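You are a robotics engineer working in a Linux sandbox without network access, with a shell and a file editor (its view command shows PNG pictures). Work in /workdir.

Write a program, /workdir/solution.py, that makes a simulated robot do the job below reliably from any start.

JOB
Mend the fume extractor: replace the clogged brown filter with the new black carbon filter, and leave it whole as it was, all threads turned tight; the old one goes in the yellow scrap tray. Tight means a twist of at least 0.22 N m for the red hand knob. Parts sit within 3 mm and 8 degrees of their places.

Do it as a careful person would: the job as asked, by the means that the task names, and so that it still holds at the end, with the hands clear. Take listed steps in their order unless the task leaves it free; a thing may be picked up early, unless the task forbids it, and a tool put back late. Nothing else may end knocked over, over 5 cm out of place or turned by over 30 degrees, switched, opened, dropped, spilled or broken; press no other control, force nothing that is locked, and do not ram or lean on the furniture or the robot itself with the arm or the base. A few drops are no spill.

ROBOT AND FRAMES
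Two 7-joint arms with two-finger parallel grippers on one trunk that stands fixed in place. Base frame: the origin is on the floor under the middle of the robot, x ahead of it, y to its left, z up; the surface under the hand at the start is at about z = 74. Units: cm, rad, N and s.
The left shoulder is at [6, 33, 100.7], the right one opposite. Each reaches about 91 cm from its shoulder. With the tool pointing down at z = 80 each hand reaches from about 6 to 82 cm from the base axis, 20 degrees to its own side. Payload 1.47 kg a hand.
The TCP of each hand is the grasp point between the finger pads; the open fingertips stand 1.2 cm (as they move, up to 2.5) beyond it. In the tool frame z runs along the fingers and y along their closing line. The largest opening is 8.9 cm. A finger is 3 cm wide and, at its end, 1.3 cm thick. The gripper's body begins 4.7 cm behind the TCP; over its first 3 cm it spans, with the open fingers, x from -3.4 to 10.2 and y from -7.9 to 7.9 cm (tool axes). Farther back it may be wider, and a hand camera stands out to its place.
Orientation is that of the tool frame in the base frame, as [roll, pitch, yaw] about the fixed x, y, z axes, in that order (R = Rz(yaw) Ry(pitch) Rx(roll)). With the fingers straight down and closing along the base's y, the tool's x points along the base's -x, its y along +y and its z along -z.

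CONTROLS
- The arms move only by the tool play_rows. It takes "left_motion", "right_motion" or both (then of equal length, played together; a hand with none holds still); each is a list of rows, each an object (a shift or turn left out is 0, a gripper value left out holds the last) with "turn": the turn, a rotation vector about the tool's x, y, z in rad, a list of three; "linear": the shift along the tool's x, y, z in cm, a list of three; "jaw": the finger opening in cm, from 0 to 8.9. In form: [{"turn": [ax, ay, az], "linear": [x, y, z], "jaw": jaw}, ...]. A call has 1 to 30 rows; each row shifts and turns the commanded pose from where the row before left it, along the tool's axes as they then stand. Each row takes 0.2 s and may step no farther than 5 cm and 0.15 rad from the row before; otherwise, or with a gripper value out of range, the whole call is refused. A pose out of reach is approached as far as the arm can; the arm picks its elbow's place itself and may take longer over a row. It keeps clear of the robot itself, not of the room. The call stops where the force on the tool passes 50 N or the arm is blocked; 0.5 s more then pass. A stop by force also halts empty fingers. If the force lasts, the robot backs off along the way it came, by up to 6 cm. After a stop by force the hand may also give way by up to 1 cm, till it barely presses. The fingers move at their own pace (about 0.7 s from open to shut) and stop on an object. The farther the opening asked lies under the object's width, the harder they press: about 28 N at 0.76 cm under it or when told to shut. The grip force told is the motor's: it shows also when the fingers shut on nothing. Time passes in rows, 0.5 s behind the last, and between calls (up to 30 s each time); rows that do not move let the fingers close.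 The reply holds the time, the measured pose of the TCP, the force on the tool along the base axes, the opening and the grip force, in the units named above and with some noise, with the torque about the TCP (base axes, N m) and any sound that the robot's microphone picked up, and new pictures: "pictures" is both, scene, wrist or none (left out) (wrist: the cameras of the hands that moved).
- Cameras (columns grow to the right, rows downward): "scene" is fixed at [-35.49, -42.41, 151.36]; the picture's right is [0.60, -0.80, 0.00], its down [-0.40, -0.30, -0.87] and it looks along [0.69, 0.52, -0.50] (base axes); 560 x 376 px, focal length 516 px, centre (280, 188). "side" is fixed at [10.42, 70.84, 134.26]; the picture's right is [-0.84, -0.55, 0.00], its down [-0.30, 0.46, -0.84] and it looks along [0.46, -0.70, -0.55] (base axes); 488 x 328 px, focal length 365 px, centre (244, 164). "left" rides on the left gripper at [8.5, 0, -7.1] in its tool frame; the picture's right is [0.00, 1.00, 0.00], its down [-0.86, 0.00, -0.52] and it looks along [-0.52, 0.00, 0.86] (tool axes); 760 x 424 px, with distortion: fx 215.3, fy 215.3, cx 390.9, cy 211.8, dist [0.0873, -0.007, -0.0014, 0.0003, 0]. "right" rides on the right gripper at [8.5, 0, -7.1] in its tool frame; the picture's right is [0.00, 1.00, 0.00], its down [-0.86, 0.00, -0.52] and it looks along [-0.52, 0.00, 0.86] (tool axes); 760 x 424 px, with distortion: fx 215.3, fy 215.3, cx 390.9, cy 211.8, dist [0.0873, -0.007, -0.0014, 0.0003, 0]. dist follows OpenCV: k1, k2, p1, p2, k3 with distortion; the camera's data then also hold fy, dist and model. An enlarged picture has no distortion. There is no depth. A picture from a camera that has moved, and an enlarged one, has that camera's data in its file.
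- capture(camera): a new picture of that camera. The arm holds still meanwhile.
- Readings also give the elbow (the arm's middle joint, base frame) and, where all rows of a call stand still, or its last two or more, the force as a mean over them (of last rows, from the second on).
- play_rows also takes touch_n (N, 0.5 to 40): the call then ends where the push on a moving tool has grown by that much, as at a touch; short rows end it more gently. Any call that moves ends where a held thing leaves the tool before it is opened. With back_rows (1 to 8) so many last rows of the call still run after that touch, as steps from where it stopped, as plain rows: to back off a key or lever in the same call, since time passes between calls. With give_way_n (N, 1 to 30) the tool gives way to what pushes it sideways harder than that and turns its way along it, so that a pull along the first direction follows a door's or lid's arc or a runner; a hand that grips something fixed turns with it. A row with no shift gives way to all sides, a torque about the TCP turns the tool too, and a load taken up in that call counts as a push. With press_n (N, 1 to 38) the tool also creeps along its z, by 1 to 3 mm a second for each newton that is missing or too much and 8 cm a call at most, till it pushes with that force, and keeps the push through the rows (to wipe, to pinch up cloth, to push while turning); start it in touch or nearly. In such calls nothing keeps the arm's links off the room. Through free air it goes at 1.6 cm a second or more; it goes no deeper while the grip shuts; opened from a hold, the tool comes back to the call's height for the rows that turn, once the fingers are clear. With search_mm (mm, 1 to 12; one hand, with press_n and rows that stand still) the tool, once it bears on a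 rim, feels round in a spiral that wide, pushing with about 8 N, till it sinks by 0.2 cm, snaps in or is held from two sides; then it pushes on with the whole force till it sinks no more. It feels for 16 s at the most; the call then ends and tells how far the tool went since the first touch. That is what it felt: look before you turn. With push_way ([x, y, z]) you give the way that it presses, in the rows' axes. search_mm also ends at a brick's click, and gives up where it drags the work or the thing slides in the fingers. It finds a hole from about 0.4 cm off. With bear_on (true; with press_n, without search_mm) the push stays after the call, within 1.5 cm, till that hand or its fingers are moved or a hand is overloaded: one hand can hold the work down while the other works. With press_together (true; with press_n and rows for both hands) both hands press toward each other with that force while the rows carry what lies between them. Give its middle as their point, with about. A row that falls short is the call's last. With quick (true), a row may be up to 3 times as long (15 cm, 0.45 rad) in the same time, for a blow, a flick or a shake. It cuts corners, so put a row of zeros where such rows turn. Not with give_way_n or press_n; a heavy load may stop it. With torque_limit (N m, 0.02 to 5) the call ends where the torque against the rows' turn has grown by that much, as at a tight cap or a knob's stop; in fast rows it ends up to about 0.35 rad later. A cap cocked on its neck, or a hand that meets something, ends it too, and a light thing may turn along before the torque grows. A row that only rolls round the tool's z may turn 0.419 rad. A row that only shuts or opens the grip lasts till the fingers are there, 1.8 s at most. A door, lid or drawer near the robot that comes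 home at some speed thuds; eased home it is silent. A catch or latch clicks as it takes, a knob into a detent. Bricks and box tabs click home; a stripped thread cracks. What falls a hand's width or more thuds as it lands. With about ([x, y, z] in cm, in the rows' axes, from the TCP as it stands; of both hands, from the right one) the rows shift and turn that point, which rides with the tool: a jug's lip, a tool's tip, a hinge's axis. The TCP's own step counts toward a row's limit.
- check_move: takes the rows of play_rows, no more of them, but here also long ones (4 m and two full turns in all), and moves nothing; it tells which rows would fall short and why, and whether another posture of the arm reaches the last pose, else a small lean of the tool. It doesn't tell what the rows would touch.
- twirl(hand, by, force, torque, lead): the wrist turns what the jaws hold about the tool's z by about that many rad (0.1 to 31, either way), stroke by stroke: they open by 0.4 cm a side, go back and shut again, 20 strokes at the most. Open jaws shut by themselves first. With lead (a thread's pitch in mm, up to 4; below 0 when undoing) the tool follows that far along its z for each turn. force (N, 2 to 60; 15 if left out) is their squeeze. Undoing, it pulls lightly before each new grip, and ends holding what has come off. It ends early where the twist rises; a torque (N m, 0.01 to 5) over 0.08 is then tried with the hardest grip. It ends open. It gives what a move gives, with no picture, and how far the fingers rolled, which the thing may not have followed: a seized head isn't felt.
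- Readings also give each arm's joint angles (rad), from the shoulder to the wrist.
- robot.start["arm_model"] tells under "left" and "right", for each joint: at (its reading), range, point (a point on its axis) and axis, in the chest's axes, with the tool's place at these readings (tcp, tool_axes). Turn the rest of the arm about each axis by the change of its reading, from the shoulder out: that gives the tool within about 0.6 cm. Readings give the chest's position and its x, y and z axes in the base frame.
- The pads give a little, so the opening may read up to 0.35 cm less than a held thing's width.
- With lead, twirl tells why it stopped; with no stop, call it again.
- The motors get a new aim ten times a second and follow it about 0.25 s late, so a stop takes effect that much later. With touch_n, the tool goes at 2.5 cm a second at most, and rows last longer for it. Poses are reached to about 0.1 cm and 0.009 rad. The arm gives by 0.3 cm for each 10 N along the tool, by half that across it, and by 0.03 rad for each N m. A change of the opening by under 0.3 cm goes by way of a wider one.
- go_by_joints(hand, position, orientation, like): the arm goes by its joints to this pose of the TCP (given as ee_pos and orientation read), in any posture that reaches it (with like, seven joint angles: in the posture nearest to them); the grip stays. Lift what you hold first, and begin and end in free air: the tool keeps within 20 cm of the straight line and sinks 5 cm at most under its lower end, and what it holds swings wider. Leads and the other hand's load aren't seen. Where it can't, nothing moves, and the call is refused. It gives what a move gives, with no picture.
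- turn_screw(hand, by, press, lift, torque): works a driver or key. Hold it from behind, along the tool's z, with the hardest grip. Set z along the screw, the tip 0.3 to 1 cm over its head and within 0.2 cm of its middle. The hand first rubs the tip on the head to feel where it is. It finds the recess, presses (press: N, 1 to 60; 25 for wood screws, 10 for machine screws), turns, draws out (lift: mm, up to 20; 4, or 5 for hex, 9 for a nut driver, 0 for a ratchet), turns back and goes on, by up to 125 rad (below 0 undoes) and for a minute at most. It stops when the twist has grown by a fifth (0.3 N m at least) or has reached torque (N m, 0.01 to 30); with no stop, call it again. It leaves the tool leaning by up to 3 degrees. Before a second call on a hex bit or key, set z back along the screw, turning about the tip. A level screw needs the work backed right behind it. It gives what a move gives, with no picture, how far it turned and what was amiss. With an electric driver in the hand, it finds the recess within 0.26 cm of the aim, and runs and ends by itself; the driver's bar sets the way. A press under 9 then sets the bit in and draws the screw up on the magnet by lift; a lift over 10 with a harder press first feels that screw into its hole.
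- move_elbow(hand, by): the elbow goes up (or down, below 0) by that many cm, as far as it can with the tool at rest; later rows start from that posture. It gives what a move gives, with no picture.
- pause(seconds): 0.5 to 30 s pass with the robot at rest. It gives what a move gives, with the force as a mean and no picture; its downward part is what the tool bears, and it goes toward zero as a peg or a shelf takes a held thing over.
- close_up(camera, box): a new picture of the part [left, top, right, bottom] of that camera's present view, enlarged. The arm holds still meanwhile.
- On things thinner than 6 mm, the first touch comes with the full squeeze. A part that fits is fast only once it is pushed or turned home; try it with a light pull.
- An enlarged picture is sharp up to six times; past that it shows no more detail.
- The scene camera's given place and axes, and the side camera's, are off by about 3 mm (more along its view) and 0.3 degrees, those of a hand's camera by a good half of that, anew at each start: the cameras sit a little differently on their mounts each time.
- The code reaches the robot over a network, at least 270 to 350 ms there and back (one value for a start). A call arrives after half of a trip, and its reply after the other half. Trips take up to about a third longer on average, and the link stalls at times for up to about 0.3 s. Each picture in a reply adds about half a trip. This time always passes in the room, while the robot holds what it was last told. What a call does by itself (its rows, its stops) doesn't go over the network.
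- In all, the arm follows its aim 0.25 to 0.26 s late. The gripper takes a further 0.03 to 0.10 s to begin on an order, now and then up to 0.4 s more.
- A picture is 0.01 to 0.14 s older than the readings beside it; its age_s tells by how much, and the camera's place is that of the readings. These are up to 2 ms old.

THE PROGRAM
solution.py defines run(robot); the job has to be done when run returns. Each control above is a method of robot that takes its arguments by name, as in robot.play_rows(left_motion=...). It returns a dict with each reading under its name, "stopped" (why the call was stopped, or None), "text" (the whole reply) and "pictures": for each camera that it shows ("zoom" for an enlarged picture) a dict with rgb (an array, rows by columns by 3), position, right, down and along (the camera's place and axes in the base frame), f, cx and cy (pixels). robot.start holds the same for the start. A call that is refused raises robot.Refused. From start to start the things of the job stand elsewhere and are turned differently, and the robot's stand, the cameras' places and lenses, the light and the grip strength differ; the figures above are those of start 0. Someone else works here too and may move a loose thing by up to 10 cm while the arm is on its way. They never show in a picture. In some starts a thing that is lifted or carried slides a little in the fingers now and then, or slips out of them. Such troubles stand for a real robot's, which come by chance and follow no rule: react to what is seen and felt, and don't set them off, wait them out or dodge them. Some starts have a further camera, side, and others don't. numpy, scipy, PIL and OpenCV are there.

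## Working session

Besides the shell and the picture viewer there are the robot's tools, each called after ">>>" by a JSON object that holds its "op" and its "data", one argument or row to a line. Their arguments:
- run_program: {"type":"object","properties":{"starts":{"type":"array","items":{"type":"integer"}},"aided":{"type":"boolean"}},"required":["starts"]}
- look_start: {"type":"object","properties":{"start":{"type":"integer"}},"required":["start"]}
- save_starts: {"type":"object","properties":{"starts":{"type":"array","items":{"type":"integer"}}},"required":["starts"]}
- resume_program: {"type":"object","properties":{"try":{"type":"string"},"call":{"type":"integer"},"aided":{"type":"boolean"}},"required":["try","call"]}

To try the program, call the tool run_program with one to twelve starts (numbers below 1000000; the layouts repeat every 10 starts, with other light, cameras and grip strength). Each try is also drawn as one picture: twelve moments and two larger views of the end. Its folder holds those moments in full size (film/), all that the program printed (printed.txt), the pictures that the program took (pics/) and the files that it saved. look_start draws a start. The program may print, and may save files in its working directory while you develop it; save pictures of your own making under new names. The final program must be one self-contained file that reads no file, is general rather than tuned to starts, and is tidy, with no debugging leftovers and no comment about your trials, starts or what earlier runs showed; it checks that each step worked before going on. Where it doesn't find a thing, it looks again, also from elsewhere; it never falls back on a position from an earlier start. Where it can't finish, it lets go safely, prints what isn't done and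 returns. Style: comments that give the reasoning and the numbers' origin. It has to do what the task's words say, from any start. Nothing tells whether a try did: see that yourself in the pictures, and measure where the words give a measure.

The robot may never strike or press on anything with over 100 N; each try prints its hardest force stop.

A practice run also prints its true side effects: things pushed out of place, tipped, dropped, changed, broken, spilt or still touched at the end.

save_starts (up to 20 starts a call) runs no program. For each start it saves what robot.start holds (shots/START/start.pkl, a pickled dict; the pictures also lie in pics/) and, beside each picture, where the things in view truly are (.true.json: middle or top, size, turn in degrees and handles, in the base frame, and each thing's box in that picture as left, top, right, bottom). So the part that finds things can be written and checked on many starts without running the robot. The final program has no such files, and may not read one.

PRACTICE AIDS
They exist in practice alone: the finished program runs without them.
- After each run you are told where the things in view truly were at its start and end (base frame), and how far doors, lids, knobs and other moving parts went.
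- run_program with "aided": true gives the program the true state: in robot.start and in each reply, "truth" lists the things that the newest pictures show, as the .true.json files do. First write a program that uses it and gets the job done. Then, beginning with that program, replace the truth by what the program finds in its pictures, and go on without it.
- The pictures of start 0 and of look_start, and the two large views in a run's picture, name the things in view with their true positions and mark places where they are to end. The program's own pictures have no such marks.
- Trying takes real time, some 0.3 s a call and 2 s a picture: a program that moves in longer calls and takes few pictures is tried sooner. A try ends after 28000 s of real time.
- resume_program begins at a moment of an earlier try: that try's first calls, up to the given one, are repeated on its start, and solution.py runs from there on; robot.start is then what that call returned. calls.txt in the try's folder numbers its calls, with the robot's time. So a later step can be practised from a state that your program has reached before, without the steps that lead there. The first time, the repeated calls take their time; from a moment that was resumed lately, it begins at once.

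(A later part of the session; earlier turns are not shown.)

```bash
cd /workdir && sed -n 1,420p p2.py
```

```text
# ------------------------------------------------------------------------------------------- hand

TABLE = 74.0  # as described; measured anew once the knob has been found
OPEN = 4.8  # opening for a grip: 0.6 to spare on each side of the knob
POSTURE = [0.5, 0.3, 0.0, 1.7, 0.0, 1.2, -2.3]  # joints of an arm reaching ahead, elbow up, tool down
PITCH = (-1.13, 0.61)  # camera side up, camera side down: beyond these the gripper's body meets the table
YAWS = sorted(np.arange(-2, 20) * np.pi / 12 - 0.3, key=abs)  # all that the wrist can do, the easiest first


class Setback(Exception):
    """A step went wrong in a way that a fresh look and another try can mend."""


class Unfinished(Exception):
    """The job cannot be taken further."""


def rows_through(poses):
    steps = [before.inverse() @ after for before, after in zip(poses, poses[1:])]
    return [{"linear": step.p.tolist(), "turn": Rotation.from_matrix(step.R).as_rotvec().tolist()} for step in steps]


def eased(poses, step):
    """The same way with poses put in between, so that no row is longer than step or turns by over 0.14."""
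    way = poses[:1]
    for before, after in zip(poses, poses[1:]):
        shift, swing = after.p - before.p, Rotation.from_matrix(before.R.T @ after.R).as_rotvec()
        count = int(max(length(shift) / step, length(swing) / 0.1401)) + 1
        way += [Pose(before.p + shift * k / count, before.R @ turn(swing * k / count)) for k in range(1, count + 1)]
    return way


class Hand:
    def __init__(self, robot, side):
        self.robot, self.side = robot, side
        self.sign = 1 if side == "left" else -1
        self.reply = robot.start
        self.shoulder = np.array([6.0, 33.0 * self.sign])
        self.load = None  # the part in the fingers
        self.width = 0.0  # of that part, where it is gripped
        self.mount = MOUNT  # until it is calibrated
        self.lens = robot.start["pictures"][side]
        # The camera's reported pose is off the tool's readings by a constant. With that taken
        # out, each picture also tells where the tool stood, which a picture's reply does not.
        given, nominal = camera_pose(self.lens), self.pose @ MOUNT
        self.offset = Pose(given.p - nominal.p, given.R @ nominal.R.T)

    def reading(self, name):
        return self.reply[f"{self.side}_{name}"]

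    @property
    def pose(self):
        return Pose(np.array(self.reading("ee_pos"), float),
                    Rotation.from_euler("xyz", self.reading("orientation")).as_matrix())

    @property
    def gap(self):
        return self.reading("finger_gap")

    def downward(self, yaw=0.0, pitch=0.0):
        """Tool axes with the fingers down. Yaw 0 has the camera toward the robot; the wrist has
        most of a full turn left from there, outward."""
        return turn(UP * self.sign * (0.3 + yaw)) @ turn([0, -pitch, 0]) @ np.diag([-1.0, 1.0, -1.0])

    def grips(self):
        return abs(self.gap - self.width) < 0.5 and self.reading("grip_force") > 5

    def way(self, target, step, arc=0.14):
        """Poses along the straight line to a target, rolling the way round that the wrist can go."""
        start = self.pose
        relative = start.R.T @ target.R
        roll = np.arctan2(relative[1, 0] - relative[0, 1], relative[0, 0] + relative[1, 1])
        swing = Rotation.from_matrix(relative @ turn(-UP * roll)).as_rotvec()
        wrist = self.reading("joint angles")[6] - self.sign * roll
        if abs(roll) > 0.6 and abs(wrist) > np.pi:
            roll += self.sign * np.sign(wrist) * 2 * np.pi
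        shift = target.p - start.p
        count = max(1, int(np.ceil(max(length(shift) / step, np.hypot(roll, length(swing)) / arc))))
        return [Pose(start.p + shift * t, start.R @ turn(swing * t) @ turn(UP * roll * t))
                for t in np.linspace(0, 1, count + 1)]

    def can_follow(self, poses):
        rows = rows_through(poses[:-1:len(poses) // 15 + 1] + poses[-1:])
        return "every row is in reach" in self.robot.check_move(**{f"{self.side}_motion": rows})["text"]

    def reaches(self, target):
        return self.can_follow(self.way(target, 20.0, 0.6))

    def play(self, rows, **options):
        """Play any number of rows; tells whether they were stopped."""
        for first in range(0, len(rows), 30):
            self.reply = self.robot.play_rows(**{f"{self.side}_motion": rows[first:first + 30]}, **options)
            if self.load is not None and not self.grips():
                name, self.load = self.load.name, None
                raise Setback(f"the {name} slipped out of the fingers")
            if self.reply["stopped"]:
                return True
        return False

    def follow(self, poses):
        """Move through free air, as far as the arm reaches. A still row lets the lagging arm catch up."""
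        if self.play(rows_through(poses) + [{}]):
            raise Setback("the hand was stopped on its way")

    def go(self, target, step=4.0):
        self.follow(self.way(target, step))

    def rise(self, z):
        if self.pose.p[2] < z - 0.5:
            self.go(Pose(at(self.pose.p, z), self.pose.R), 2.0)

    def back_off(self):
        self.go(self.pose.shifted(-self.pose.axis * 4.5), 1.5)

    def feel(self, target, force=6.0, step=0.5):
        """Move gently until something is touched; tells whether it was."""
        return self.play(rows_through(self.way(target, step)) + [{}], touch_n=force)

    def settle(self, target, within=0.05):
        """Friction leaves the arm 0.1 cm off; sending it again by what is missing halves that."""
        for _ in range(6):
            miss = self.pose.p - target.p
            there = length(miss[:2]) < within and self.pose.near(target, within + 0.06, 0.014)
            if there or self.feel(target):
                return

    def open(self, gap=OPEN):
        self.load = None
        if abs(self.gap - gap) > 0.2:
            self.play([{"jaw": gap}])

    def shut(self, part, width, lift=0.0):
        self.width = width
        self.play([{"jaw": 0.0}])
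        self.rise(self.pose.p[2] + lift)
        if not self.grips():
            raise Setback(f"the fingers missed the {part.name}")
        self.load = part

    def twirl(self, **options):
        self.load = None
        self.reply = self.robot.twirl(hand=self.side, force=30, **options)
        return self.reply["stopped"] or ""

    def unfold(self):
        """Rows can leave the shoulder cramped or the wrist turned over; high in free air, undo that."""
        off = np.abs(np.subtract(self.reading("joint angles"), POSTURE))
        if max(off[0], off[2]) > 1.0 or off[4] > 1.8:
            try:
                self.reply = self.robot.go_by_joints(hand=self.side, position=self.reading("ee_pos"),
                                                     orientation=self.reading("orientation"), like=POSTURE)
            except self.robot.Refused:
                pass  # the present posture will have to do

    def look(self, point=None, radius=None):
        """A whole picture, or one enlarged to show a ball of this radius round a point."""
        if point is None:
            picture = self.robot.capture(camera=self.side)["pictures"][self.side]
        else:
            whole = View(self.lens, self.pose @ self.mount)
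            size = np.array(whole.rgb.shape[1::-1])
            half = float(np.clip(radius * whole.scale(point), 40, size[1] / 2))
            middle = np.clip(whole.project(point), half, size - half)
            box = [int(value) for value in (*(middle - half), *(middle + half))]
            picture = self.robot.close_up(camera=self.side, box=box)["pictures"]["zoom"]
        given = camera_pose(picture)
        tool = Pose(given.p - self.offset.p, self.offset.R.T @ given.R) @ MOUNT.inverse()
        return View(picture, tool @ self.mount, tool, self.gap)


def gripper_points(gap):
    """Points on the fingers, the gripper's body and the wrist, and on the camera's line of sight."""
    fingers = [(x, side * (gap / 2 + thick * (1.3 + 0.5 * (TIP - z))), z)
               for x in (-1.5, 0, 1.5) for side in (-1, 1) for thick in np.linspace(0, 1, 5)
               for z in (TIP, 1, -0.5, -2, -3.5)]
    body = [(x, y, z) for x in np.linspace(-3.4, 10.2, 8) for y in np.linspace(-7.9, 7.9, 9) for z in (-4.7, -7.7)]
    wrist = [4.5 * circle(12) + z * UP for z in range(-11, -30, -3)]
    return np.vstack([fingers, body, *wrist, np.outer(np.linspace(0.3, 1, 6), MOUNT.p)])


def upright_pitch(axis):
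    """The tool's pitch at which a part with this axis, in the tool frame, stands upright."""
    return np.arctan2(-axis[0], -axis[2])


def laying_pitch(axis):
    """The pitch for laying a part down: upright, or on its side where the hand cannot pitch that far.

    Let go within 0.45 of upright, the knob falls onto its foot: it tips over only at 0.6.
    """
    pitch = upright_pitch(axis)
    if abs(pitch - np.clip(pitch, *PITCH)) > 0.45:
        pitch -= np.sign(pitch) * np.pi / 2
    return np.clip(pitch, *PITCH)


# -------------------------------------------------------------------------------------------- job

STUD_TOP = 11.5  # over the table
HOUSING = 6.6  # half the width of the extractor's square housing, and also its height
TRAY_HALF, TRAY_RIM, TRAY_FLOOR = 8.0, 3.0, 0.4
CARRY = 3.8  # a load's height over the table: it clears by 0.9 a part that someone has moved in its way
SLOPE = 0.55  # a little less than that of the line from the stud's top to the housing's edge
TRAVEL = 19.0  # TCP over the table at which the fingertips clear even a disc that leans on the stud
LOOKOUT = 30.0  # TCP over the table at which the camera sees the whole mat
SURE = 0.55  # true fits have a quality of 0.6 to 1, fits to clutter one of about 0.4
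TORQUE = 0.35  # N m; 0.22 is asked for, and the rest is margin for the sensor's noise
TRIES = 16


class Job:
    def __init__(self, robot):
        self.robot = robot
        self.hand = None  # the one in use: the worker, but for fetching what it cannot reach
        self.worker = self.helper = None
        self.table = TABLE
        self.stud = None  # its place on the table, with the axes of the housing
        self.guard_spin = 0.0
        self.tray = None
        self.mat = False  # for each cell round the extractor, whether the mat has been seen there
        self.free = None  # places on the mat, with the room round each
        self.known = {}  # where each part lay when last seen
        self.held = None  # pose of the part in the fingers, in the tool frame
        self.shunned = []  # tool axes with which a grip has just gone wrong
        self.tight = False

    # ---- getting the bearings

    def find_extractor(self):
        """Pick the hand on the extractor's side, and gauge the stud and that hand's camera."""
        left, right = Hand(self.robot, "left"), Hand(self.robot, "right")
        for glimpse in self.glimpses(left, right):
            self.worker, self.helper = (left, right) if glimpse.p[1] > 1 else (right, left)
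            self.stand_aside(self.helper)
            self.hand = self.worker
            self.stud = Pose(at(glimpse.p, self.table))
            for shift in ((-13, 0), (-3, 0), (-8, 8)):  # a finger may hide the stack from one of these
                self.to_lookout(shift)
                guard = self.spot_stack(self.hand)
                if guard is not None:
                    self.hand.open()
                    self.calibrate(guard.shifted(UP * (KNOB.seat - GUARD.seat)).p)
                    return
        raise Unfinished("the extractor is nowhere to be seen")

    def glimpses(self, left, right):
        """Where the guard seems to be: first from where the hands stand, then from over the table."""
        yield from filter(None, map(self.spot_stack, (right, left)))
        for xy in ((45, 0), (45, -20), (40, 15), (58, -10)):
            self.stand_aside(left)
            right.go(Pose(at(xy, TABLE + LOOKOUT + 4), right.downward()))
            yield from filter(None, [self.spot_stack(right)])

    @staticmethod
    def stand_aside(hand):
        hand.go(Pose(at((30, 45 * hand.sign), TABLE + 38), hand.downward()))

    @staticmethod
    def spot_stack(hand):
        """The guard's pose, if a red blob has a level guard and a brown filter under it.

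        The leaflet's pictures of the same parts fail this, since they stand on a slant.
        """
        knob_z = TABLE + KNOB.seat + KNOB.mark
        for point in marks(hand.look(), KNOB, np.array([60.0, 0.0, knob_z]), 32):
            view = hand.look(point, 10)
            fit = sightings(view, GUARD, [point], knob_z + np.arange(-4, 4.1, 0.5), np.eye(3)[None],
                            KNOB.seat + KNOB.mark - GUARD.seat)[0]
            if (fit.quality > 0.4 and fit.pose.tilt < 0.2 and abs(fit.pose.p[2] - TABLE - GUARD.seat) < 5
                    and is_brown(view, fit.pose.shifted(UP * (OLD.seat - GUARD.seat)))):
                return fit.pose
        return None

    def calibrate(self, foot):
        """Look at the knob from all round, and solve for its place and the camera's on the hand.

        The camera sits up to 0.3 cm off its given place, while the bores have 0.06 cm of play on
        the stud. Views half a turn apart see that error with opposite signs.
        """
        hand, views, pixels = self.hand, [], []
        for shift, yaw, pitch in (((0, 0, 13), 0, 0), ((0, 0, 8), 0, 0), ((0, 0, 8), 1.5, 0), ((0, 0, 8), 3, 0),
                                  ((0, 4 * hand.sign, 8.5), 1.5, 0), ((-4, 0, 8), 0, 0.35), ((0, 0, 5.5), 0, 0)):
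            hand.go(Pose(foot + shift, hand.downward(yaw, pitch)))
            hand.play([{}])
            view = hand.look(foot, 7.5)
            fits = sightings(view, KNOB, marks(view, KNOB, foot + UP * KNOB.mark, 3),
                             foot[2] + KNOB.mark + np.arange(-1.5, 1.6, 0.5), np.eye(3)[None])
            if fits and fits[0].quality > 0.7 and fits[0].pose.tilt < 0.15:
                views.append(view)
                pixels.append(view.project(fits[0].pose.point(UP * KNOB.height)))
                foot = np.mean([foot, fits[0].pose.p], 0)
        if len(views) < 5:
            raise Unfinished("the knob cannot be made out well enough to gauge the stud")

        def misses(x):
            """In units of what is to be expected: 0.4 px, and 0.2 cm and 0.003 rad for the mount."""
            hand.mount = MOUNT @ Pose(x[3:6], turn(x[6:]))
            for view in views:
                view.camera = view.tool @ hand.mount
            off = [(view.project(x[:3]) - pixel) / 0.4 for view, pixel in zip(views, pixels)]
            return np.concatenate(off + [x[3:6] / 0.2, x[6:] / 0.003])

        x = least_squares(misses, np.r_[foot + UP * KNOB.height, np.zeros(6)], loss="soft_l1",
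                          x_scale=[1] * 6 + [0.02] * 3).x
        misses(x)
        self.table = x[2] - KNOB.height - KNOB.seat
        self.stud = Pose(at(x, self.table), self.housing_axes(views[0], at(x, self.table + HOUSING)))
        self.guard_spin = track(views[1], GUARD, self.seat(GUARD)).pose.spin
        self.known = {part: self.seat(part) for part in (KNOB, GUARD, OLD)}

    @staticmethod
    def housing_axes(view, top):
        sides = circle(4)
        outline = np.vstack([edge(STEP, HOUSING * sides + along * np.cross(UP, sides), np.cross(UP, sides),
                                  sides, (UP, UP)) for along in np.linspace(-6, 6, 9)])
        axes = turn(np.outer(np.radians(np.arange(-45, 45, 2)), UP))
        return axes[agreement(view, view.grain(top), outline, np.tile(top, (len(axes), 1)), axes).argmax()]

    def seat(self, part):
        return Pose(self.stud.p + UP * part.seat, turn(UP * self.guard_spin))

    # ---- looking

    def to_lookout(self, shift=(-13, 0), yaw=0.0):
        """High over the mat; the default shift from the stud brings all of the mat into view."""
        hand = self.hand
        out = self.stud.p[:2] + shift - hand.shoulder
        xy = hand.shoulder + out * min(1.0, 62 / length(out))  # as far as the arm reaches that high
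        self.pass_over(Pose(at(xy, self.table + LOOKOUT), hand.downward(yaw)))
        hand.unfold()

    def survey(self):
        """Find the free parts of the mat, the spare filter while it lies there, and the tray."""
        for shift in ((-13, 0), (-8, 14), (-8, -16), (-18, 8), (2, 6)):
            self.to_lookout(shift)
            view = self.hand.look()
            self.map_mat(view)
            if NEW in self.known and not self.on_stud(self.known[NEW]):
                for fit in self.scan(view, NEW, self.known[NEW].p + UP * NEW.mark, 14)[:1]:
                    self.known[NEW] = fit.pose
            tray = self.spot_tray(view)
            if tray is not None:
                self.tray = tray
                return
        raise Unfinished("the scrap tray is nowhere to be seen")

    def spot_tray(self, view):
        cell = 0.25
        image, places = view.plan(self.stud.p + [-8, 0, TRAY_RIM], 45, cell)
        labels, count = ndimage.label(ndimage.binary_closing(yellowness(image) > 0.38, iterations=2))
        if count == 0:
            return None
        yellow = places[labels == np.bincount(labels.ravel())[1:].argmax() + 1]
        # Seen from aside, the near wall widens the blob. A line of sight that meets the tray's
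        # foot crosses the rim's level outside the rim, and one that meets the rim lands on the
        # table outside the foot: what the two outlines share is the tray itself.
        outlines = [cv2.convexHull(points[:, :2].astype(np.float32))
                    for points in (yellow, view.along_ray(yellow, self.table))]
        shared = cv2.intersectConvexConvex(*outlines)[1]
        if shared is None:
            return None
        middle, size, angle = cv2.minAreaRect(shared)
        if max(abs(side - 2 * TRAY_HALF) for side in size) > 1.8:
            return None
        return Pose(at(middle, self.table), turn(UP * np.radians(angle)))

    def map_mat(self, view):
        """The mat is what has the commonest colour round the extractor; all else is in the way."""
        cell = 0.5
        image, places = view.plan(self.stud.p, 32, cell)
        grey = np.log(image + 10)
        tint = grey - grey.mean(-1, keepdims=True)
        distance = length(places - self.stud.p)
        near = (distance > 9) & (distance < 22) & view.shows(places)
        samples = tint[near][::5]
        commonest = samples[(length(samples[:, None] - samples) < 0.03).sum(1).argmax()]
        alike = (length(tint - commonest) < 0.06) & view.shows(places)
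        brightness = grey.mean(-1) - np.median(grey.mean(-1)[alike & near])
        self.mat = self.mat | ndimage.binary_closing(alike & (brightness > -0.55) & (brightness < 0.35))
        self.free = places[self.mat], ndimage.distance_transform_edt(self.mat)[self.mat] * cell

    def free_spots(self, part, spacious=False):
        """Places to lay a part down, best first and apart from each other."""
        places, room = self.free
        taken = [(pose.p, other.radius) for other, pose in self.known.items() if other is not part]
        if part is KNOB and self.on_stud(self.known[OLD]) and not spacious:  # leave the large guard its place
            taken += [(spot, GUARD.radius) for spot in islice(self.free_spots(GUARD), 1)]
        for place, radius in taken:
            room = np.minimum(room, length((places - place)[:, :2]) - radius)
        distance = length(places - self.stud.p)
        reach = np.maximum(*(length(places[:, :2] - hand.shoulder) for hand in (self.hand, self.worker)))
        # Room counts up to 2.5 all round, or 8 for a slanting hand; then come a short way, and
        # that nothing is carried over the place.
        score = np.minimum(room - part.radius, 8 if spacious else 2.5) - 0.04 * distance - 0.01 * reach
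        for end in [self.tray.p] + [place for place, _ in taken]:
            route = np.linspace(at(self.stud.p, 0), at(end, 0), 20)[:, :2]
            aside = length(places[:, None, :2] - route).min(1)
            score -= 0.1 * np.maximum(NEW.radius + part.radius + 2 - aside, 0)
        # 13.5 from the stud, the gripper's body clears the stack; 66 is the reach with the tool down.
        score[(room < part.radius + 0.3) | (distance < 13.5) | (reach < 28) | (reach > 66)] = -np.inf
        while np.isfinite(score).any():
            spot = places[score.argmax()]
            yield spot
            score[length(places - spot) < part.radius + 4] = -np.inf

    def plausible(self, view, part, fit):
        """A good fit, of the right colour, to something that rests on what is there to rest on.

        Behind the extractor that is the table alone, as far back as 22: the leaflet stands there,
        and the knobs printed on it seem to hover or to lie beyond it.
        """
        ahead, aside, _ = self.stud.inverse().point(fit.pose.p)
        # Distance is told by size alone: to 0.5 cm from 15 cm away, to 2 cm from 35.
        slack = 0.15 + (length(fit.pose.p - view.camera.p) / 26) ** 2
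        if max(abs(ahead), abs(aside)) < HOUSING + part.radius:
            support = STUD_TOP
        else:
            support = TRAY_RIM if ahead < HOUSING else 0.0
```

```bash
cd /workdir && sed -n 421,1000p p2.py
```

```text
        return (fit.quality > SURE and ahead < 22 and -slack < part.lowest(fit.pose) - self.table < support + slack
                and (part not in (OLD, NEW) or is_brown(view, fit.pose) == (part is OLD)))

    def scan(self, view, part, middle, half):
        """All that passes for this part in a square round a point, however it lies; best first."""
        points = list(marks(view, part, middle, half))
        if part is GUARD and length((middle - self.stud.p)[:2]) < half:  # the stud may fill its hole
            points.append(part.middle(self.seat(part)))
        heights = self.table + np.arange(-0.5, 12, 1.0)
        fits = sightings(view, part, points, heights + part.mark, leanings(part))
        if part is not KNOB:
            fits += sightings(view, part, points, heights + part.height - part.recess, leanings(part) @ OVER, part.recess)
        kept = []
        for fit in best_first(fits):
            if self.plausible(view, part, fit) and all(length(fit.pose.p - other.pose.p) > 5 for other in kept):
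                kept.append(fit)
        return kept

    def see(self, part, guess):
        """The part's pose from a close look, if it is at or near the guess."""
        middle = part.middle(guess)
        view = self.hand.look(middle, 7.5)
        fits = [fit for fit in track_either_way(view, part, guess) if self.plausible(view, part, fit)]
        if not any(fit.quality > 0.75 for fit in fits):
            fits += self.scan(view, part, middle, 10)
        if not fits:
            return None
        pose = best_first(fits)[0].pose
        self.known[part] = pose.spun_like(self.known.get(part, pose))
        return self.known[part]

    def whereabouts(self, part):
        """Where the part may be, with a tool pose to look at it from: first where it last lay, then
        whatever shows from one lookout after another."""
        hand = self.hand
        if part in self.known:
            yield self.known[part], Pose(at(self.known[part].p, self.table + TRAVEL), hand.downward())
        tiles = [self.stud.p + [x, y, part.mark] for x, y in ((-8, -13), (-8, 13))]
        for shift, yaw in (((-13, 0), 0), ((4, -8), 1.5), ((-4, 16), 0), ((-22, 0), 0), ((-4, -22), 0), ((0, 8), 3)):
            self.to_lookout(shift, yaw)
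            view = hand.look()
            fits = self.scan(view, part, self.stud.p + [-8, 0, part.mark], 40)
            for tile in tiles:
                if not fits:
                    fits = self.scan(hand.look(tile, 20), part, tile, 20)
            for fit in fits[:3]:  # down the line of sight, so that nothing comes between
                nearer = view.along_ray(fit.pose.p, view.camera.p[2] + TRAVEL - LOOKOUT)
                yield fit.pose, view.tool.shifted(nearer - view.camera.p)

    def find(self, part):
        """Bring the open hand over the part, ready to go down for it; tells its pose, or None.

        The hand sinks only toward what it has just seen, and until two looks in a row agree.
        """
        for guess, viewpoint in self.whereabouts(part):
            self.pass_over(viewpoint)
            pose = self.see(part, guess)
            for _ in range(3):
                grasp = None if pose is None else self.grasp(part, pose)
                if grasp is None:
                    break
                self.approach(grasp.shifted(-grasp.axis * 4.5))
                aim, pose = pose, self.see(part, pose)
                if pose is not None and length(part.middle(pose) - part.middle(aim)) < 1 and pose.axis @ aim.axis > 0.9:
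                    return pose
        return None

    def check_grip(self):
        """See how the part sits in the fingers; it may have slid since it was gripped."""
        part, hand = self.hand.load, self.hand
        view = hand.look(part.middle(hand.pose @ self.held), 5.5)
        expected = view.tool @ self.held
        fit = track(view, part, expected)
        if fit.quality < 0.75:  # between flat pads it can only slide, and swing about the closing line
            points = [part.middle(expected) + view.tool.R[:, 0] * x for x in (-1.0, -0.5, 0.0, 0.5, 1.0)]
            axes = turn(np.outer(np.arange(-0.6, 0.61, 0.1), view.tool.R[:, 1])) @ expected.R
            fits = sightings(view, part, points, points[2][2] + np.arange(-1.2, 0.7, 0.3), axes)
            fit = best_first([fit] + [fit for fit in fits if fit.pose.axis @ expected.axis > 0.5])[0]
        if fit.quality < SURE:
            raise Setback(f"the {part.name} cannot be made out in the fingers")
        self.held = view.tool.inverse() @ fit.pose.spun_like(expected)

    # ---- keeping clear

    def surroundings(self, points, part):
        """How far each point is beside each known thing but the part, and how far above it."""
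        def from_square(square):
            return np.abs(square.inverse().point(points)[:, :2]).max(1)

        def from_axis(place):
            return length((points - place)[:, :2])

        things = [(from_square(self.stud) - HOUSING, self.table + HOUSING),
                  (from_axis(self.stud.p) - 0.5, self.table + STUD_TOP),
                  (np.abs(from_square(self.tray) - TRAY_HALF) - 0.3, self.table + TRAY_RIM)]
        for other, pose in self.known.items():
            if other is not part:
                things += [(from_axis(pose.p) - other.radius, pose.p[2] + other.body),
                           (from_axis(pose.p) - other.width / 2, pose.p[2] + other.height)]
        return np.array([beside for beside, _ in things]), np.array([points[:, 2] - top for _, top in things])

    def clearance(self, tool, part, gap):
        """The least room between the open gripper at this pose and anything but the part."""
        points = tool.point(gripper_points(gap))
        ahead, _, height = self.stud.inverse().point(points).T
        # The leaflet may stand right behind the extractor, or behind a part that lies farther
        # back. It leans away by half its height.
        leaflet = max(HOUSING, self.stud.inverse().point(tool.point(UP * TIP))[0]) + 2.5 + 0.5 * height
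        return min(np.maximum(*self.surroundings(points, part)).min(), (leaflet - ahead).min(),
                   height.min() + 1.0)  # the fingertips are meant to come close to the table

    def roomiest(self, tools, part, least, gap=OPEN):
        """Those of these tool poses that have room and are in reach: the roomiest first, else in their order."""
        room = np.array([min(self.clearance(tool, part, gap), 1.2)
                         - sum(angle_between(tool.R, axes) < 0.2 for axes in self.shunned) for tool in tools])
        order = np.argsort(-np.round(room / 0.3), kind="stable")
        return (tools[i] for i in order if room[i] > least and self.hand.reaches(tools[i]))

    def least_height(self, tool):
        """How low the loaded hand may be at this place and keep 1 cm from all that is known."""
        part = self.hand.load
        points = np.vstack([tool.point(gripper_points(self.hand.width)), part.bulk(tool @ self.held)])
        beside, above = self.surroundings(points, part)
        return tool.p[2] + (1.0 - above[beside < 1.0]).max(initial=self.table + CARRY - points[:, 2].min())

    # ---- moving

    def pass_over(self, target):
        """Take the empty hand up and across, over everything, to this pose or above it."""
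        self.hand.rise(self.table + TRAVEL)
        self.hand.go(Pose(at(target.p, max(self.table + TRAVEL, target.p[2])), target.R))

    def approach(self, target):
        """Take the empty hand to a pose near things, going down by touch."""
        hand = self.hand
        if not hand.pose.near(Pose(at(target.p, hand.pose.p[2]), target.R), 2.0, 0.3):
            self.pass_over(target)
        if not hand.pose.near(target, 0.3, 0.03) and (hand.feel(target) or not hand.pose.near(target, 1.5, 0.2)):
            raise Setback("the hand did not get where it was sent")

    def low_way(self, target, slope):
        """Tool poses that bring the load over a place as low as things allow.

        Round the extractor a disc is tilted outward by slope. If it slips out there, it slides
        down off the stud and the housing; a level one would strike them on one side and tumble.
        """
        way = self.hand.way(Pose(at(target.p, self.hand.pose.p[2]), target.R), 1.2)
        loads = [tool @ self.held for tool in way]
        tools = []
        for load in loads:
            out = at(load.p - self.stud.p, 0)
            # The tilt comes and goes within 2.5 cm: at the ends of the way, and well clear of the housing.
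            share = min(length(load.p - loads[0].p), length(load.p - loads[-1].p), 18 - length(out)) / 2.5
            tilt = np.clip(share, 0, 1) * np.clip(slope - load.axis @ unit(out), 0, slope)
            tools.append(Pose(load.p, turn(np.cross(UP, unit(out)) * tilt) @ load.R) @ self.held.inverse())
        # Within 0.8 of the next height already, so that it does not cut the corner of what it climbs.
        heights = ndimage.grey_dilation([self.least_height(tool) for tool in tools], structure=[-0.8, 0, -0.8])
        return eased(way[:1] + [Pose(at(tool.p, z), tool.R) for tool, z in zip(tools, heights)], 2.0)

    def carry(self, target):
        hand = self.hand
        for slope in (0.0,) if hand.load is KNOB or self.by_rim(hand.load) else (SLOPE, SLOPE / 2, 0.0):
            poses = self.low_way(target, slope)
            if hand.can_follow(poses):
                break
        hand.follow(poses)
        if not hand.pose.near(poses[-1], 1.0, 0.1):
            raise Setback("the load did not get where it was sent")

    def on_stud(self, pose):
        return (length((pose.point(UP) - self.stud.p)[:2]) < 0.6 and pose.tilt < 0.3
                and HOUSING - 1 < pose.p[2] - self.table < STUD_TOP + 0.2)

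    def grasp(self, part, pose):
        """A tool pose with the fingers round the part's hub or across the knob; None if there is none."""
        if part.overturned(pose):
            return next(self.roomiest(self.rim_grasps(part, pose), part, -0.5, part.rim.opening), None)
        axis = pose.axis if pose.tilt > 0.07 else UP
        place = pose.point(UP * part.height) + axis * (TIP - part.depth)
        if self.on_stud(pose):
            return Pose(at(self.stud.p, place[2]), self.hand.downward())
        if part is KNOB:
            tools = self.cross_grasps(pose)
        else:
            tools = [Pose(place, lean(axis) @ self.hand.downward(yaw)) for yaw in YAWS]
        # A tumbled knob that cannot be righted where it lies is moved to more room first. The
        # gripper's outline is some 0.5 cm too generous, so that much overlap is worth a try by touch.
        righting = self.righting_grasp(pose, 0.1) if part is KNOB and pose.tilt > 0.2 else None
        return righting or next(self.roomiest(tools, part, -0.5), None)

    def rim_grasps(self, part, pose):
        """Slanting grips all round an overturned disc, those from the shoulder's side first."""
        tools = [pose @ pinch(out, side, *part.rim.bite) for out in circle(24) for side in (1, -1)]
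        return sorted(tools, key=lambda tool: -tool.axis[:2] @ unit(pose.p[:2] - self.hand.shoulder))

    def cross_grasps(self, pose):
        """Grips across the knob with the closing line level, the steepest first."""
        heading = self.hand.sign * np.arctan2(pose.axis[1], pose.axis[0]) - 0.3
        yaws = YAWS if np.sin(pose.tilt) < 0.2 else sorted(wrap(np.array([heading, heading + np.pi])), key=abs)
        tools = []
        for pitch in (0.0, -0.3, 0.3, 0.5, -0.6, -0.95):
            for yaw in yaws:
                R = self.hand.downward(yaw, pitch)
                # The knob well between the pads, but their lower corner 0.3 over what it lies on.
                place = KNOB.middle(pose) - R[:, 2] * 1.6
                place[2] = max(place[2], KNOB.lowest(pose) + 0.3 + TIP * np.cos(pitch) + 1.5 * abs(np.sin(pitch)))
                tools.append(Pose(place, R))
        return tools

    def righting_grasp(self, pose, least):
        """A grip from which pitching the hand stands the knob up, or takes it from its top to its side."""
        def tilt_after(tool):
            axis = pose.axis @ tool.R
            return abs(upright_pitch(axis) - laying_pitch(axis))

        goal = 0.3 if pose.tilt < 2.0 else np.pi / 2 + 0.25
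        tools = [tool for tool in self.cross_grasps(pose) if tilt_after(tool) < goal]
        return next(self.roomiest(tools, KNOB, least), None)

    def pick(self, part, pose):
        """Go down round the part, look once more, grip it and lift it."""
        hand = self.hand
        grasp = self.grasp(part, pose)
        if grasp is None:
            raise Setback(f"the {part.name} lies out of reach")
        self.approach(grasp.shifted(-grasp.axis * 4.5))
        hand.open(part.rim.opening if part.overturned(pose) else OPEN)
        hand.settle(grasp.shifted(-grasp.axis * 2.5), 0.15)
        touched = hand.feel(grasp)
        if length(hand.pose.p - grasp.p) > (0.35 if touched else 1.0):
            raise Setback(f"the fingers did not get down to the {part.name}")
        if part.overturned(pose):  # the camera sees it edge on from here: the gap alone tells of the grip
            hand.shut(part, part.rim.width, part.rim.lift)
            self.held = pinch(circle(1)[0], -np.sign(pose.axis @ grasp.R[:, 1]), *part.rim.shut).inverse()
            return
        fit = track(hand.look(part.middle(pose), 5.5), part, pose)
        moved = part.middle(fit.pose) - part.middle(pose)
        if fit.quality < SURE or length(moved) > 0.7:
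            raise Setback(f"the {part.name} is no longer where it was seen")
        stacked = self.on_stud(pose)
        if not touched:
            hand.settle(grasp if stacked else grasp.shifted(moved), 0.07)
        hand.shut(part, part.width)
        self.shunned.clear()
        if stacked and part is KNOB:
            self.unscrew()
            self.held = Pose(UP * (TIP - part.depth + part.height), hand.downward())
        else:
            self.held = hand.pose.inverse() @ pose.shifted(moved)
        # Straight up and slowly, until it is off the stud or free of what it leant on.
        lift = max(self.table + STUD_TOP + 0.7 - pose.p[2], 2.0) if stacked else 2.0
        hand.go(hand.pose.shifted(UP * lift), 1.0)
        self.check_grip()

    def unscrew(self):
        """The stud has a thread of 1 mm pitch; the knob comes off after six turns, or three calls."""
        self.tight = False
        for _ in range(8):
            self.hand.twirl(by=-31, lead=-1.0)
            if self.hand.grips():
                self.hand.load = KNOB
                return
            if self.hand.gap < KNOB.width - 0.5:
                raise Setback("the knob left the fingers as it came off")
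        raise Unfinished("the knob does not come off")

    def by_rim(self, part):
        return self.hand.width < part.width

    def laying_pose(self, spot, yaw):
        """The tool pose for letting go so that the part comes to lie on a spot.

        A disc held by its rim is stood on its far edge, leaning 1.0 from upright: its weight
        brings it down right side up from anywhere up to 1.35.
        """
        part = self.hand.load
        if self.by_rim(part):
            _, aside, along = self.held.axis
            slant = np.arctan2(aside, -along) - np.sign(aside) * 1.0
            tool = Pose(np.zeros(3), self.hand.downward(yaw) @ turn([-slant, 0, 0]))
            spot = spot + 0.8 * part.radius * unit(at(tool.axis, 0))  # it falls toward the hand
        else:
            tool = Pose(np.zeros(3), self.hand.downward(yaw, laying_pitch(self.held.axis)))
        lying = tool @ self.held
        return tool.shifted(spot - at(part.middle(lying), part.lowest(lying)))

    def set_down(self, spot):
        """Lay the part in the fingers on a spot; False, with it still held, if something is in the way."""
        hand, part = self.hand, self.hand.load
        tools = [self.laying_pose(spot, yaw) for yaw in YAWS]
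        # A knob that can only be laid on its side must be left room to be righted from there.
        tool = next((tool for tool in self.roomiest(tools, part, 0.0) if part is not KNOB
                     or (tool @ self.held).tilt < 1.0 or self.righting_grasp(tool @ self.held, 0.6)), None)
        if tool is None:
            return False
        self.carry(tool)
        touched = hand.feel(tool.shifted(-UP * 1.5), 3.0, 0.4)
        if not touched or hand.pose.p[2] > tool.p[2] + 1.0:
            self.check_grip()
            if not touched or part.lowest(hand.pose @ self.held) > spot[2] + 1.0:
                return False
        self.release()
        if self.by_rim(part):  # it rides down on the lower finger until that is drawn right back
            hand.back_off()
            self.known[part] = Pose(spot)
        return True

    def release(self):
        hand = self.hand
        self.known[hand.load] = hand.pose @ self.held
        hand.open()
        hand.back_off()

    def slants(self):
        """Whether the part sits so askew in the fingers that the hand must slant to hold it level."""
        return abs(upright_pitch(self.held.axis)) > 0.35 or self.by_rim(self.hand.load)

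    def park(self):
        part = self.hand.load
        if not any(self.set_down(spot) for spot in islice(self.free_spots(part, self.slants()), 6)):
            raise Setback(f"there is no free place for the {part.name}")

    def scrap(self):
        if not self.set_down(self.tray.p + UP * TRAY_FLOOR):
            raise Setback("the brown filter could not be laid in the tray")

    def fit(self):
        """Thread the part in the fingers on the stud, and let go once it is down."""
        hand, part = self.hand, self.hand.load
        if self.slants():  # lay it down, to take it again straight
            self.park()
            return
        if part is GUARD:  # its spokes as they were; failing that, a sixth of a turn on
            spins = self.guard_spin + SIXTH * np.array([0, 1, -1, 2, -2])
        else:
            spins = [(Pose(hand.pose.p, hand.downward()) @ self.held).spin]
        places = [Pose(self.stud.p + UP * (STUD_TOP + 0.7), turn(UP * spin)) for spin in spins]
        over = next((place for place in places if hand.reaches(place @ self.held.inverse())), places[0])
        self.carry(over @ self.held.inverse())
        for attempt in range(4):
            self.check_grip()
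            tool = over @ self.held.inverse()
            hand.settle(tool)
            hand.feel(tool.shifted(-UP * 1.7), 3.0, 0.2)
            self.check_grip()
            if attempt > 0 and self.stuck():  # the bore's edge is on the stud: feel round for the hole
                hand.play([{}] * 3, press_n=5, search_mm=4)
                self.check_grip()
            if not self.stuck():
                break
            hand.go(hand.pose.shifted(UP * 1.0), 0.5)
        else:
            raise Setback(f"the {part.name} does not go on the stud")
        if part is KNOB:
            self.release()
            self.tighten()
        else:  # the bore rubs on the stud with a few N on the way down
            hand.feel(tool.shifted(UP * (part.seat - STUD_TOP - 0.8)), 9.0, 0.3)
            self.release()
            self.known[part] = Pose(self.seat(part).p, self.known[part].R)

    def stuck(self):
        return (self.hand.pose @ self.held).p[2] > self.table + STUD_TOP - 0.2

    def tighten(self):
        """Turn the knob until the twist rises, seeing before each bout of strokes that it is on the stud."""
        hand = self.hand
        for _ in range(8):
            pose = self.see(KNOB, self.known[KNOB])
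            if pose is None or not self.on_stud(pose):
                raise Setback("the knob has left the stud")
            grasp = self.grasp(KNOB, pose)
            if hand.pose.p[2] > grasp.p[2] + 1.5:
                self.approach(grasp)
            hand.settle(Pose(grasp.p, hand.pose.R))
            self.tight = "torque" in hand.twirl(by=31, lead=1.0, torque=TORQUE)
            self.known[KNOB] = Pose(hand.pose.point(UP * (TIP - KNOB.depth + KNOB.height)))
            if self.tight:
                hand.back_off()
                return
        raise Setback("the knob turns without getting tight")

    def let_go(self):
        """Lay down what is still held, on a free spot or else where it is, and draw the open hand up."""
        hand = self.hand
        if hand.load is not None:
            try:
                self.park()
            except Setback:
                if hand.load is not None:
                    hand.feel(Pose(at(hand.pose.p, self.table), hand.pose.R), 3.0)
                    self.release()
        hand.open()
        if hand.pose.p[2] < self.table + TRAVEL - 4.5:
            hand.back_off()
        hand.rise(self.table + TRAVEL)

    # ---- the steps

    def is_parked(self, part, pose):
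        """Level on the table, clear of the tray and the other parts, and not in the guard's only place."""
        others = all(length((pose.p - there.p)[:2]) > part.radius + other.radius
                     for other, there in self.known.items() if other is not part)
        return (others and pose.tilt < 0.15 and abs(pose.p[2] - self.table) < 0.8
                and np.abs(self.tray.inverse().point(pose.p)[:2]).max() > TRAY_HALF
                and next(self.free_spots(GUARD), None) is not None)

    def is_scrapped(self, part, pose):
        inside = np.abs(self.tray.inverse().point(pose.p)[:2]).max() < TRAY_HALF - part.radius + 0.7
        return inside and pose.tilt < 0.1 and pose.p[2] < self.table + TRAY_FLOOR + 0.8

    def is_seated(self, part, pose):
        """Within the 3 mm and 8 degrees that the job allows, less what the camera may be out by."""
        turned = part is GUARD and abs(wrap(pose.spin - self.guard_spin, SIXTH)) > np.radians(4)
        return (self.on_stud(pose) and abs(pose.p[2] - self.table - part.seat) < 0.28
                and pose.tilt < np.radians(6) and not turned and (part is not KNOB or self.tight))

    def bring(self, part, put, in_place):
        """Find the part, take it and put it down, until a look shows it in place.

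        One that has fallen into place for good is taken up again and put there properly.
        """
        for _ in range(TRIES):
            try:
                self.let_go()
                self.survey()
                pose = self.find(part)
                if pose is None:
                    self.fetch(part)
                    continue
                if put != self.park or self.hand is self.helper or not in_place(part, pose):
                    self.pick(part, pose)
                    put()
                    pose = self.see(part, self.known[part])
                if pose is None or not in_place(part, pose):
                    raise Setback(f"the {part.name} is not in place yet")
                return
            except Setback as setback:
                print(f"Trying again: {setback}.")
                self.shunned.append(self.hand.pose.R)
        raise Unfinished(f"the {part.name} is not in place after {TRIES} tries")

    def fetch(self, part):
        """Have the other hand bring a part that the worker cannot find or get at."""
        if self.hand is self.helper:
            raise Unfinished(f"the {part.name} is not to be found within reach of either hand")
        self.change_hands(self.helper)
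        self.bring(part, *((self.scrap, self.is_scrapped) if part is OLD else (self.park, self.is_parked)))
        self.change_hands(self.worker)

    def change_hands(self, hand):
        self.to_lookout()
        self.stand_aside(self.hand)
        self.hand = hand
        self.shunned.clear()

    def find_spare(self):
        """Nothing is taken apart before the new filter has been seen."""
        self.survey()
        for guess, viewpoint in self.whereabouts(NEW):
            self.pass_over(viewpoint)
            if self.see(NEW, guess) is not None:
                return
        raise Unfinished("the black filter is nowhere to be seen")

    def steps(self):
        return [("finding the extractor", self.find_extractor),
                ("finding the black filter", self.find_spare),
                ("taking off the knob", lambda: self.bring(KNOB, self.park, self.is_parked)),
                ("taking off the guard", lambda: self.bring(GUARD, self.park, self.is_parked)),
                ("putting the brown filter in the tray", lambda: self.bring(OLD, self.scrap, self.is_scrapped)),
                ("fitting the black filter", lambda: self.bring(NEW, self.fit, self.is_seated)),
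                ("fitting the guard", lambda: self.bring(GUARD, self.fit, self.is_seated)),
                ("screwing on the knob", lambda: self.bring(KNOB, self.fit, self.is_seated)),
                ("clearing the hand", self.to_lookout)]


def run(robot):
    job = Job(robot)
    steps = job.steps()
    for index, (_, step) in enumerate(steps):
        try:
            step()
        except (Setback, Unfinished, robot.Refused) as reason:
            print(f"Stopped: {reason}. Not done: {', '.join(name for name, _ in steps[index:])}.")
            try:
                if job.hand is not None:
                    job.let_go()
            except (Setback, robot.Refused) as hindrance:
                print(f"The hand could not be drawn back: {hindrance}.")
            return
    print("Done: the black filter is in, the knob is tight and the brown filter lies in the tray.")
```

```bash
cd /workdir && cat dev.py ex6.py ex3.py ex4.py; cat vw.py logs.py ed.py; ls runs | tail -30
```

```text
# ---- dev harness
import sys as _sys, pickle as _pk, time as _time, traceback as _tb
_run = run
_NM = {KNOB: 'red hand knob', GUARD: 'wire guard', OLD: 'clogged brown filter', NEW: 'black carbon filter'}
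class _Proxy:
    def __init__(s, r):
        s.r = r; s.start = r.start; s.Refused = r.Refused; s.T = {}; s.upd(r.start); s.n = 0; s.clock = 0; s.hook = None
    def upd(s, r):
        for t in r.get('truth', []) or []: s.T[t['name']] = t
    def __getattr__(s, name):
        def call(**k):
            if s.hook: k = s.hook(name, k) or k
            r = getattr(s.r, name)(**k); s.upd(r); s.n += 1; s.clock = r.get('clock', s.clock)
            h = k.get('hand') or ('left' if 'left_motion' in k else 'right')
            if name in ('capture', 'close_up'): return r
            if name == 'check_move':
                if 'every row is in reach' not in r['text']: print('      check', r['text'][:110].replace('\n', ' '))
                return r
            if name != 'play_rows' or r['stopped'] or 'press_n' in k or 'jaw' in k[h + '_motion'][0]:
                print(f"   {s.n} {s.clock:6.1f} {name[:5]}", r[h + '_ee_pos'], 'F', r[h + '_ft_force'], 'gap', r[h + '_finger_gap'], 'j', np.round(r[h + '_joint angles'], 1).tolist(), (r['stopped'] or '')[:110])
            return r
        return call
_LOG = []
def _fmt(part, pose):
    if pose is None: return 'None'
    out = f"{np.round(pose.point(UP * part.height / 2), 2)} tilt {np.degrees(pose.tilt):.1f} spin {np.degrees(pose.spin):.0f}"
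    t = _P.T.get(_NM[part])
    if t: out += f"  TRUE {t['centre']} {t['tilt']} {t['yaw']}"
    return out
def _wrap(cls, name, show=None):
    f = getattr(cls, name)
    def g(self, *a, **k):
        if show is None: print(f"{_P.n} {_P.clock:6.1f} {name}", *[x.name for x in a if isinstance(x, Part)])
        r = f(self, *a, **k)
        if show is not None: print(f"{_P.n} {_P.clock:6.1f} {name}", show(self, a, r))
        return r
    setattr(cls, name, g)
for _n in ('bring', 'pick', 'park', 'scrap', 'fit', 'tighten', 'let_go', 'unscrew'): _wrap(Job, _n)
_wrap(Job, 'see', lambda s, a, r: a[0].name + ' ' + _fmt(a[0], r))
_wrap(Job, 'scan', lambda s, a, r: a[1].name + ' ' + ' | '.join(f'{x.quality:.2f} ' + _fmt(a[1], x.pose) for x in r))
_wrap(Job, 'check_grip', lambda s, a, r: f"held {np.round(s.held.p, 2)} " + _fmt(s.hand.load, s.hand.pose @ s.held))
_wrap(Job, 'survey', lambda s, a, r: f"tray {np.round(s.tray.p, 2)} {np.degrees(s.tray.spin):.0f} " + str(_P.T.get('yellow scrap tray', {}).get('centre')))
_wrap(Job, 'calibrate', lambda s, a, r: f"stud {np.round(s.stud.p, 3)} {np.degrees(s.stud.spin):.0f} guard {np.degrees(s.guard_spin):.1f} mount {np.round(s.hand.mount.p - MOUNT.p, 2)} {s.hand.side}")
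_wrap(Job, 'set_down', lambda s, a, r: f"{a[0]} {r}")
def _tl(s, R):
    return f"tool tilt {np.degrees(np.arccos(min(1, -R[2, 2]))):.0f} toward {np.degrees(np.arctan2(-R[1, 2], -R[0, 2])):.0f} cam {np.degrees(np.arctan2(R[1, 0], R[0, 0])):.0f}"
_wrap(Job, 'grasp', lambda s, a, r: 'None' if r is None else f"{np.round(r.p, 1)} {_tl(s, r.R)} clear {s.clearance(r, a[0], a[0].rim.opening if a[0].overturned(a[1]) else OPEN):.1f}")
_look = Hand.look
def _look2(self, *a):
    v = _look(self, *a)
    _LOG.append(dict(n=_P.n, by=_sys._getframe(1).f_code.co_name, jpg=cv2.imencode('.png', v.rgb.astype(np.uint8))[1], cam=(v.camera.p, v.camera.R), tool=(v.tool.p, v.tool.R), gap=v.gap, f=v.focal, c=v.centre, dist=v.dist, T=dict(_P.T)))
    return v
Hand.look = _look2
class _Tee:
    def __init__(s, out): s.f = open('trace.txt', 'w'); s.out = out
    def write(s, t):
        s.f.write(t)
        if t.startswith(('Stopped', 'Done', 'The hand', 'EXC', '!')): s.out.write(t[:150] + '\n')
    def flush(s): s.f.flush()
def run(robot):
    global _P
    _P = _Proxy(robot); out = _sys.stdout; _sys.stdout = _Tee(out)
    try: globals().get('_experiment', _run)(_P)
    except Exception as e: print('EXC ' + repr(e)); print(_tb.format_exc())
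    finally:
        _sys.stdout.flush(); _sys.stdout = out; _pk.dump(_LOG, open('views.pkl', 'wb'))


def _experiment(P):
    seed = int(abs(P.start['left_ee_pos'][0] * 1000 + P.start['right_ee_pos'][1] * 100)) + _SEED; rng = np.random.default_rng(seed)
    job = Job(P); res = []; part = _PART
    for name, step in job.steps()[:3 if part is GUARD else 5]: step()
    try:
        for k in range(_N):
            try:
                job.let_go(); job.pick(part, job.find(part)); hand = job.hand
                a = np.radians(rng.choice([rng.uniform(-115, -80), rng.uniform(-180, -160)])); u = np.array([np.cos(a), np.sin(a), 0])
                d = 6.6 / np.abs(u).max() + rng.uniform(0.2, 0.7)
                tool = Pose(job.stud.p + u * d + UP * rng.uniform(11, 12.5), (hand.pose @ job.held).R) @ job.held.inverse()
                hand.rise(job.table + 17.5); hand.go(Pose(at(tool.p, hand.pose.p[2]), tool.R)); hand.go(tool)
                hand.open()
            except Setback as e:
                print('setup', e)
            hand.play([{}] * 10)
            job.let_go(); job.to_lookout(); hand.look()
            t = P.T[_NM[part]]; c0 = P.clock
            line = f"{k} n{P.n} at {np.round(np.array(t['centre']) - job.stud.p, 0)} tilt {t['tilt']}"
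            print('DROP', line); res.append(line)
            job.bring(part, job.park, job.is_parked)
            res[-1] += f" -> ok {P.clock - c0:.0f}s tilt {P.T[_NM[part]]['tilt']}"
    finally:
        open('res.txt', 'w').write('\n'.join(res) + '\n')
_SEED, _N, _PART = 1, 4, GUARD


def _experiment(P):
    seed = int(abs(P.start['left_ee_pos'][0] * 1000 + P.start['right_ee_pos'][1] * 100)) + _SEED; rng = np.random.default_rng(seed)
    job = Job(P)
    for name, step in job.steps()[:3]: step()
    hand = job.hand
    res = []
    try:
        for k in range(_N):
            try:
                job.let_go(); job.pick(KNOB, job.find(KNOB))
                while True:
                    off = np.array([rng.uniform(-16, 5), rng.uniform(-18, 18), 0])
                    if 7 < length(off) < 20: break
                tool = Pose(job.stud.p + off, hand.downward(0, rng.choice([0, 0.6, -0.9])))
                job.carry(tool); hand.go(hand.pose.shifted(UP * rng.uniform(0, 3)))
                hand.open()
            except Setback as e:
                print('setup', e)
            hand.play([{}] * 10)
            job.let_go(); job.to_lookout(); hand.look()
            t = P.T['red hand knob']; c0 = P.clock
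            line = f"{k} n{P.n} at {np.round(np.array(t['centre']) - job.stud.p, 0)} tilt {t['tilt']}"
            print('DROP', line); res.append(line)
            job.bring(KNOB, job.park, job.is_parked)
            res[-1] += f" -> ok {P.clock - c0:.0f}s tilt {P.T['red hand knob']['tilt']}"
    finally:
        open('res.txt', 'w').write('\n'.join(res) + '\n')
_SEED, _N = 0, 8


def _experiment(P):
    seed = int(abs(P.start['left_ee_pos'][0] * 1000 + P.start['right_ee_pos'][1] * 100)) + _SEED; rng = np.random.default_rng(seed)
    job = Job(P); st = dict(d=None); res = []
    follow = Hand.follow
    def follow2(hand, poses):
        part = hand.load
        if part is not None and st['d'] is not None:
            d = np.array([length(((p @ job.held).p - job.stud.p)[:2]) for p in poses]) - st['d']
            k = np.nonzero(d[:-1] * d[1:] < 0)[0]
            if len(k):
                i = int(k[0]); rows = rows_through(poses)[:i + 2] + [{}]; rows[max(i - 1, 0)]['jaw'] = part.width + 0.8
                line = f"{part.name[:5]} {'out' if d[-1] > d[0] else 'in'} d {st['d']:.1f} h {(poses[i] @ job.held).p[2] - job.table:.1f} tl {np.degrees((poses[i] @ job.held).tilt):.0f} dir {np.degrees(np.arctan2(*(poses[i].p - job.stud.p)[1::-1])):.0f}"
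                st['d'] = None; hand.load = None
                hand.play(rows); hand.play([{}] * 10); job.let_go(); job.to_lookout(); hand.look()
                t = P.T[_NM[part]]; st['c0'] = P.clock
                line += f" n{P.n} -> {np.round(np.array(t['centre']) - job.stud.p, 0)} tilt {t['tilt']}"
                print('DROP', line); res.append(line)
                raise Setback('staged')
        follow(hand, poses)
    Hand.follow = follow2
    def go(part, put, ok):
        st['d'] = rng.uniform(1.5, 10); n = len(res)
        job.bring(part, put, ok)
        if len(res) > n: res[-1] += f" ok {P.clock - st['c0']:.0f}s"
    try:
        for name, step in job.steps()[:3]: step()
        for k in range(_NG):
            go(GUARD, job.park, job.is_parked); go(GUARD, job.fit, job.is_seated)
        go(GUARD, job.park, job.is_parked)
        go(OLD, job.scrap, job.is_scrapped)
        for k in range(_NF):
            go(NEW, job.fit, job.is_seated); go(NEW, job.park, job.is_parked)
    finally:
        open('res.txt', 'w').write('\n'.join(res) + '\n')
_SEED, _NG, _NF = 1, 2, 3
import pickle,cv2,numpy as np
from final import *
def load(run):
    L=pickle.load(open(f'runs/{run}/views.pkl','rb'))
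    for e in L:
        rgb=cv2.imdecode(e['jpg'],1); e['rgb']=rgb
        v=View(dict(rgb=rgb,f=e['f'][0],fy=e['f'][1],cx=e['c'][0]+.5,cy=e['c'][1]+.5,dist=e['dist']),Pose(*e['cam']),Pose(*e['tool']),e['gap'])
        e['v']=v
    return L
import pickle,cv2,numpy as np
def load(p):
    L=pickle.load(open(p if p.endswith('.pkl') else p+'/log.pkl','rb'))
    for e in L:
        if e['pic']['rgb'].ndim<3: e['pic']['rgb']=cv2.imdecode(e['pic']['rgb'],1)
    return L
def mont(ims,cols,sc=1,out='m.png',tags=None):
    ims=[cv2.resize(np.ascontiguousarray(i[...,::-1]),None,fx=sc,fy=sc,interpolation=cv2.INTER_AREA) for i in ims]
    h=max(i.shape[0] for i in ims); w=max(i.shape[1] for i in ims)
    M=np.zeros((h*((len(ims)+cols-1)//cols),w*cols,3),np.uint8)
    for k,i in enumerate(ims):
        if tags: cv2.putText(i,str(tags[k]),(3,12),0,0.45,(0,255,255),1)
        r,c=divmod(k,cols); M[r*h:r*h+i.shape[0],c*w:c*w+i.shape[1]]=i
    cv2.imwrite(out,M)
class Ed:
    def __init__(s,f): s.f=f; s.s=open(f).read()
    def __call__(s,a,b):
        assert s.s.count(a)==1,(s.s.count(a),a)
        s.s=s.s.replace(a,b); open(s.f,'w').write(s.s)
    def between(s,a,b,new):
        assert s.s.count(a)==1,(s.s.count(a),a)
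        i=s.s.index(a); j=s.s.index(b,i); s.s=s.s[:i]+new+s.s[j:]; open(s.f,'w').write(s.s)
015_start44
015_start45
015_start46
015_start47
015_start48
015_start49
015_start50
015_start51
015_start52
015_start53
016_start30
016_start31
016_start36
016_start37
016_start50
017_start30
017_start31
017_start36
017_start37
017_start38
017_start44
018_start30
018_start37
019_start30
019_start37
020_start31
020_start36
020_start38
020_start44
020_start45
```

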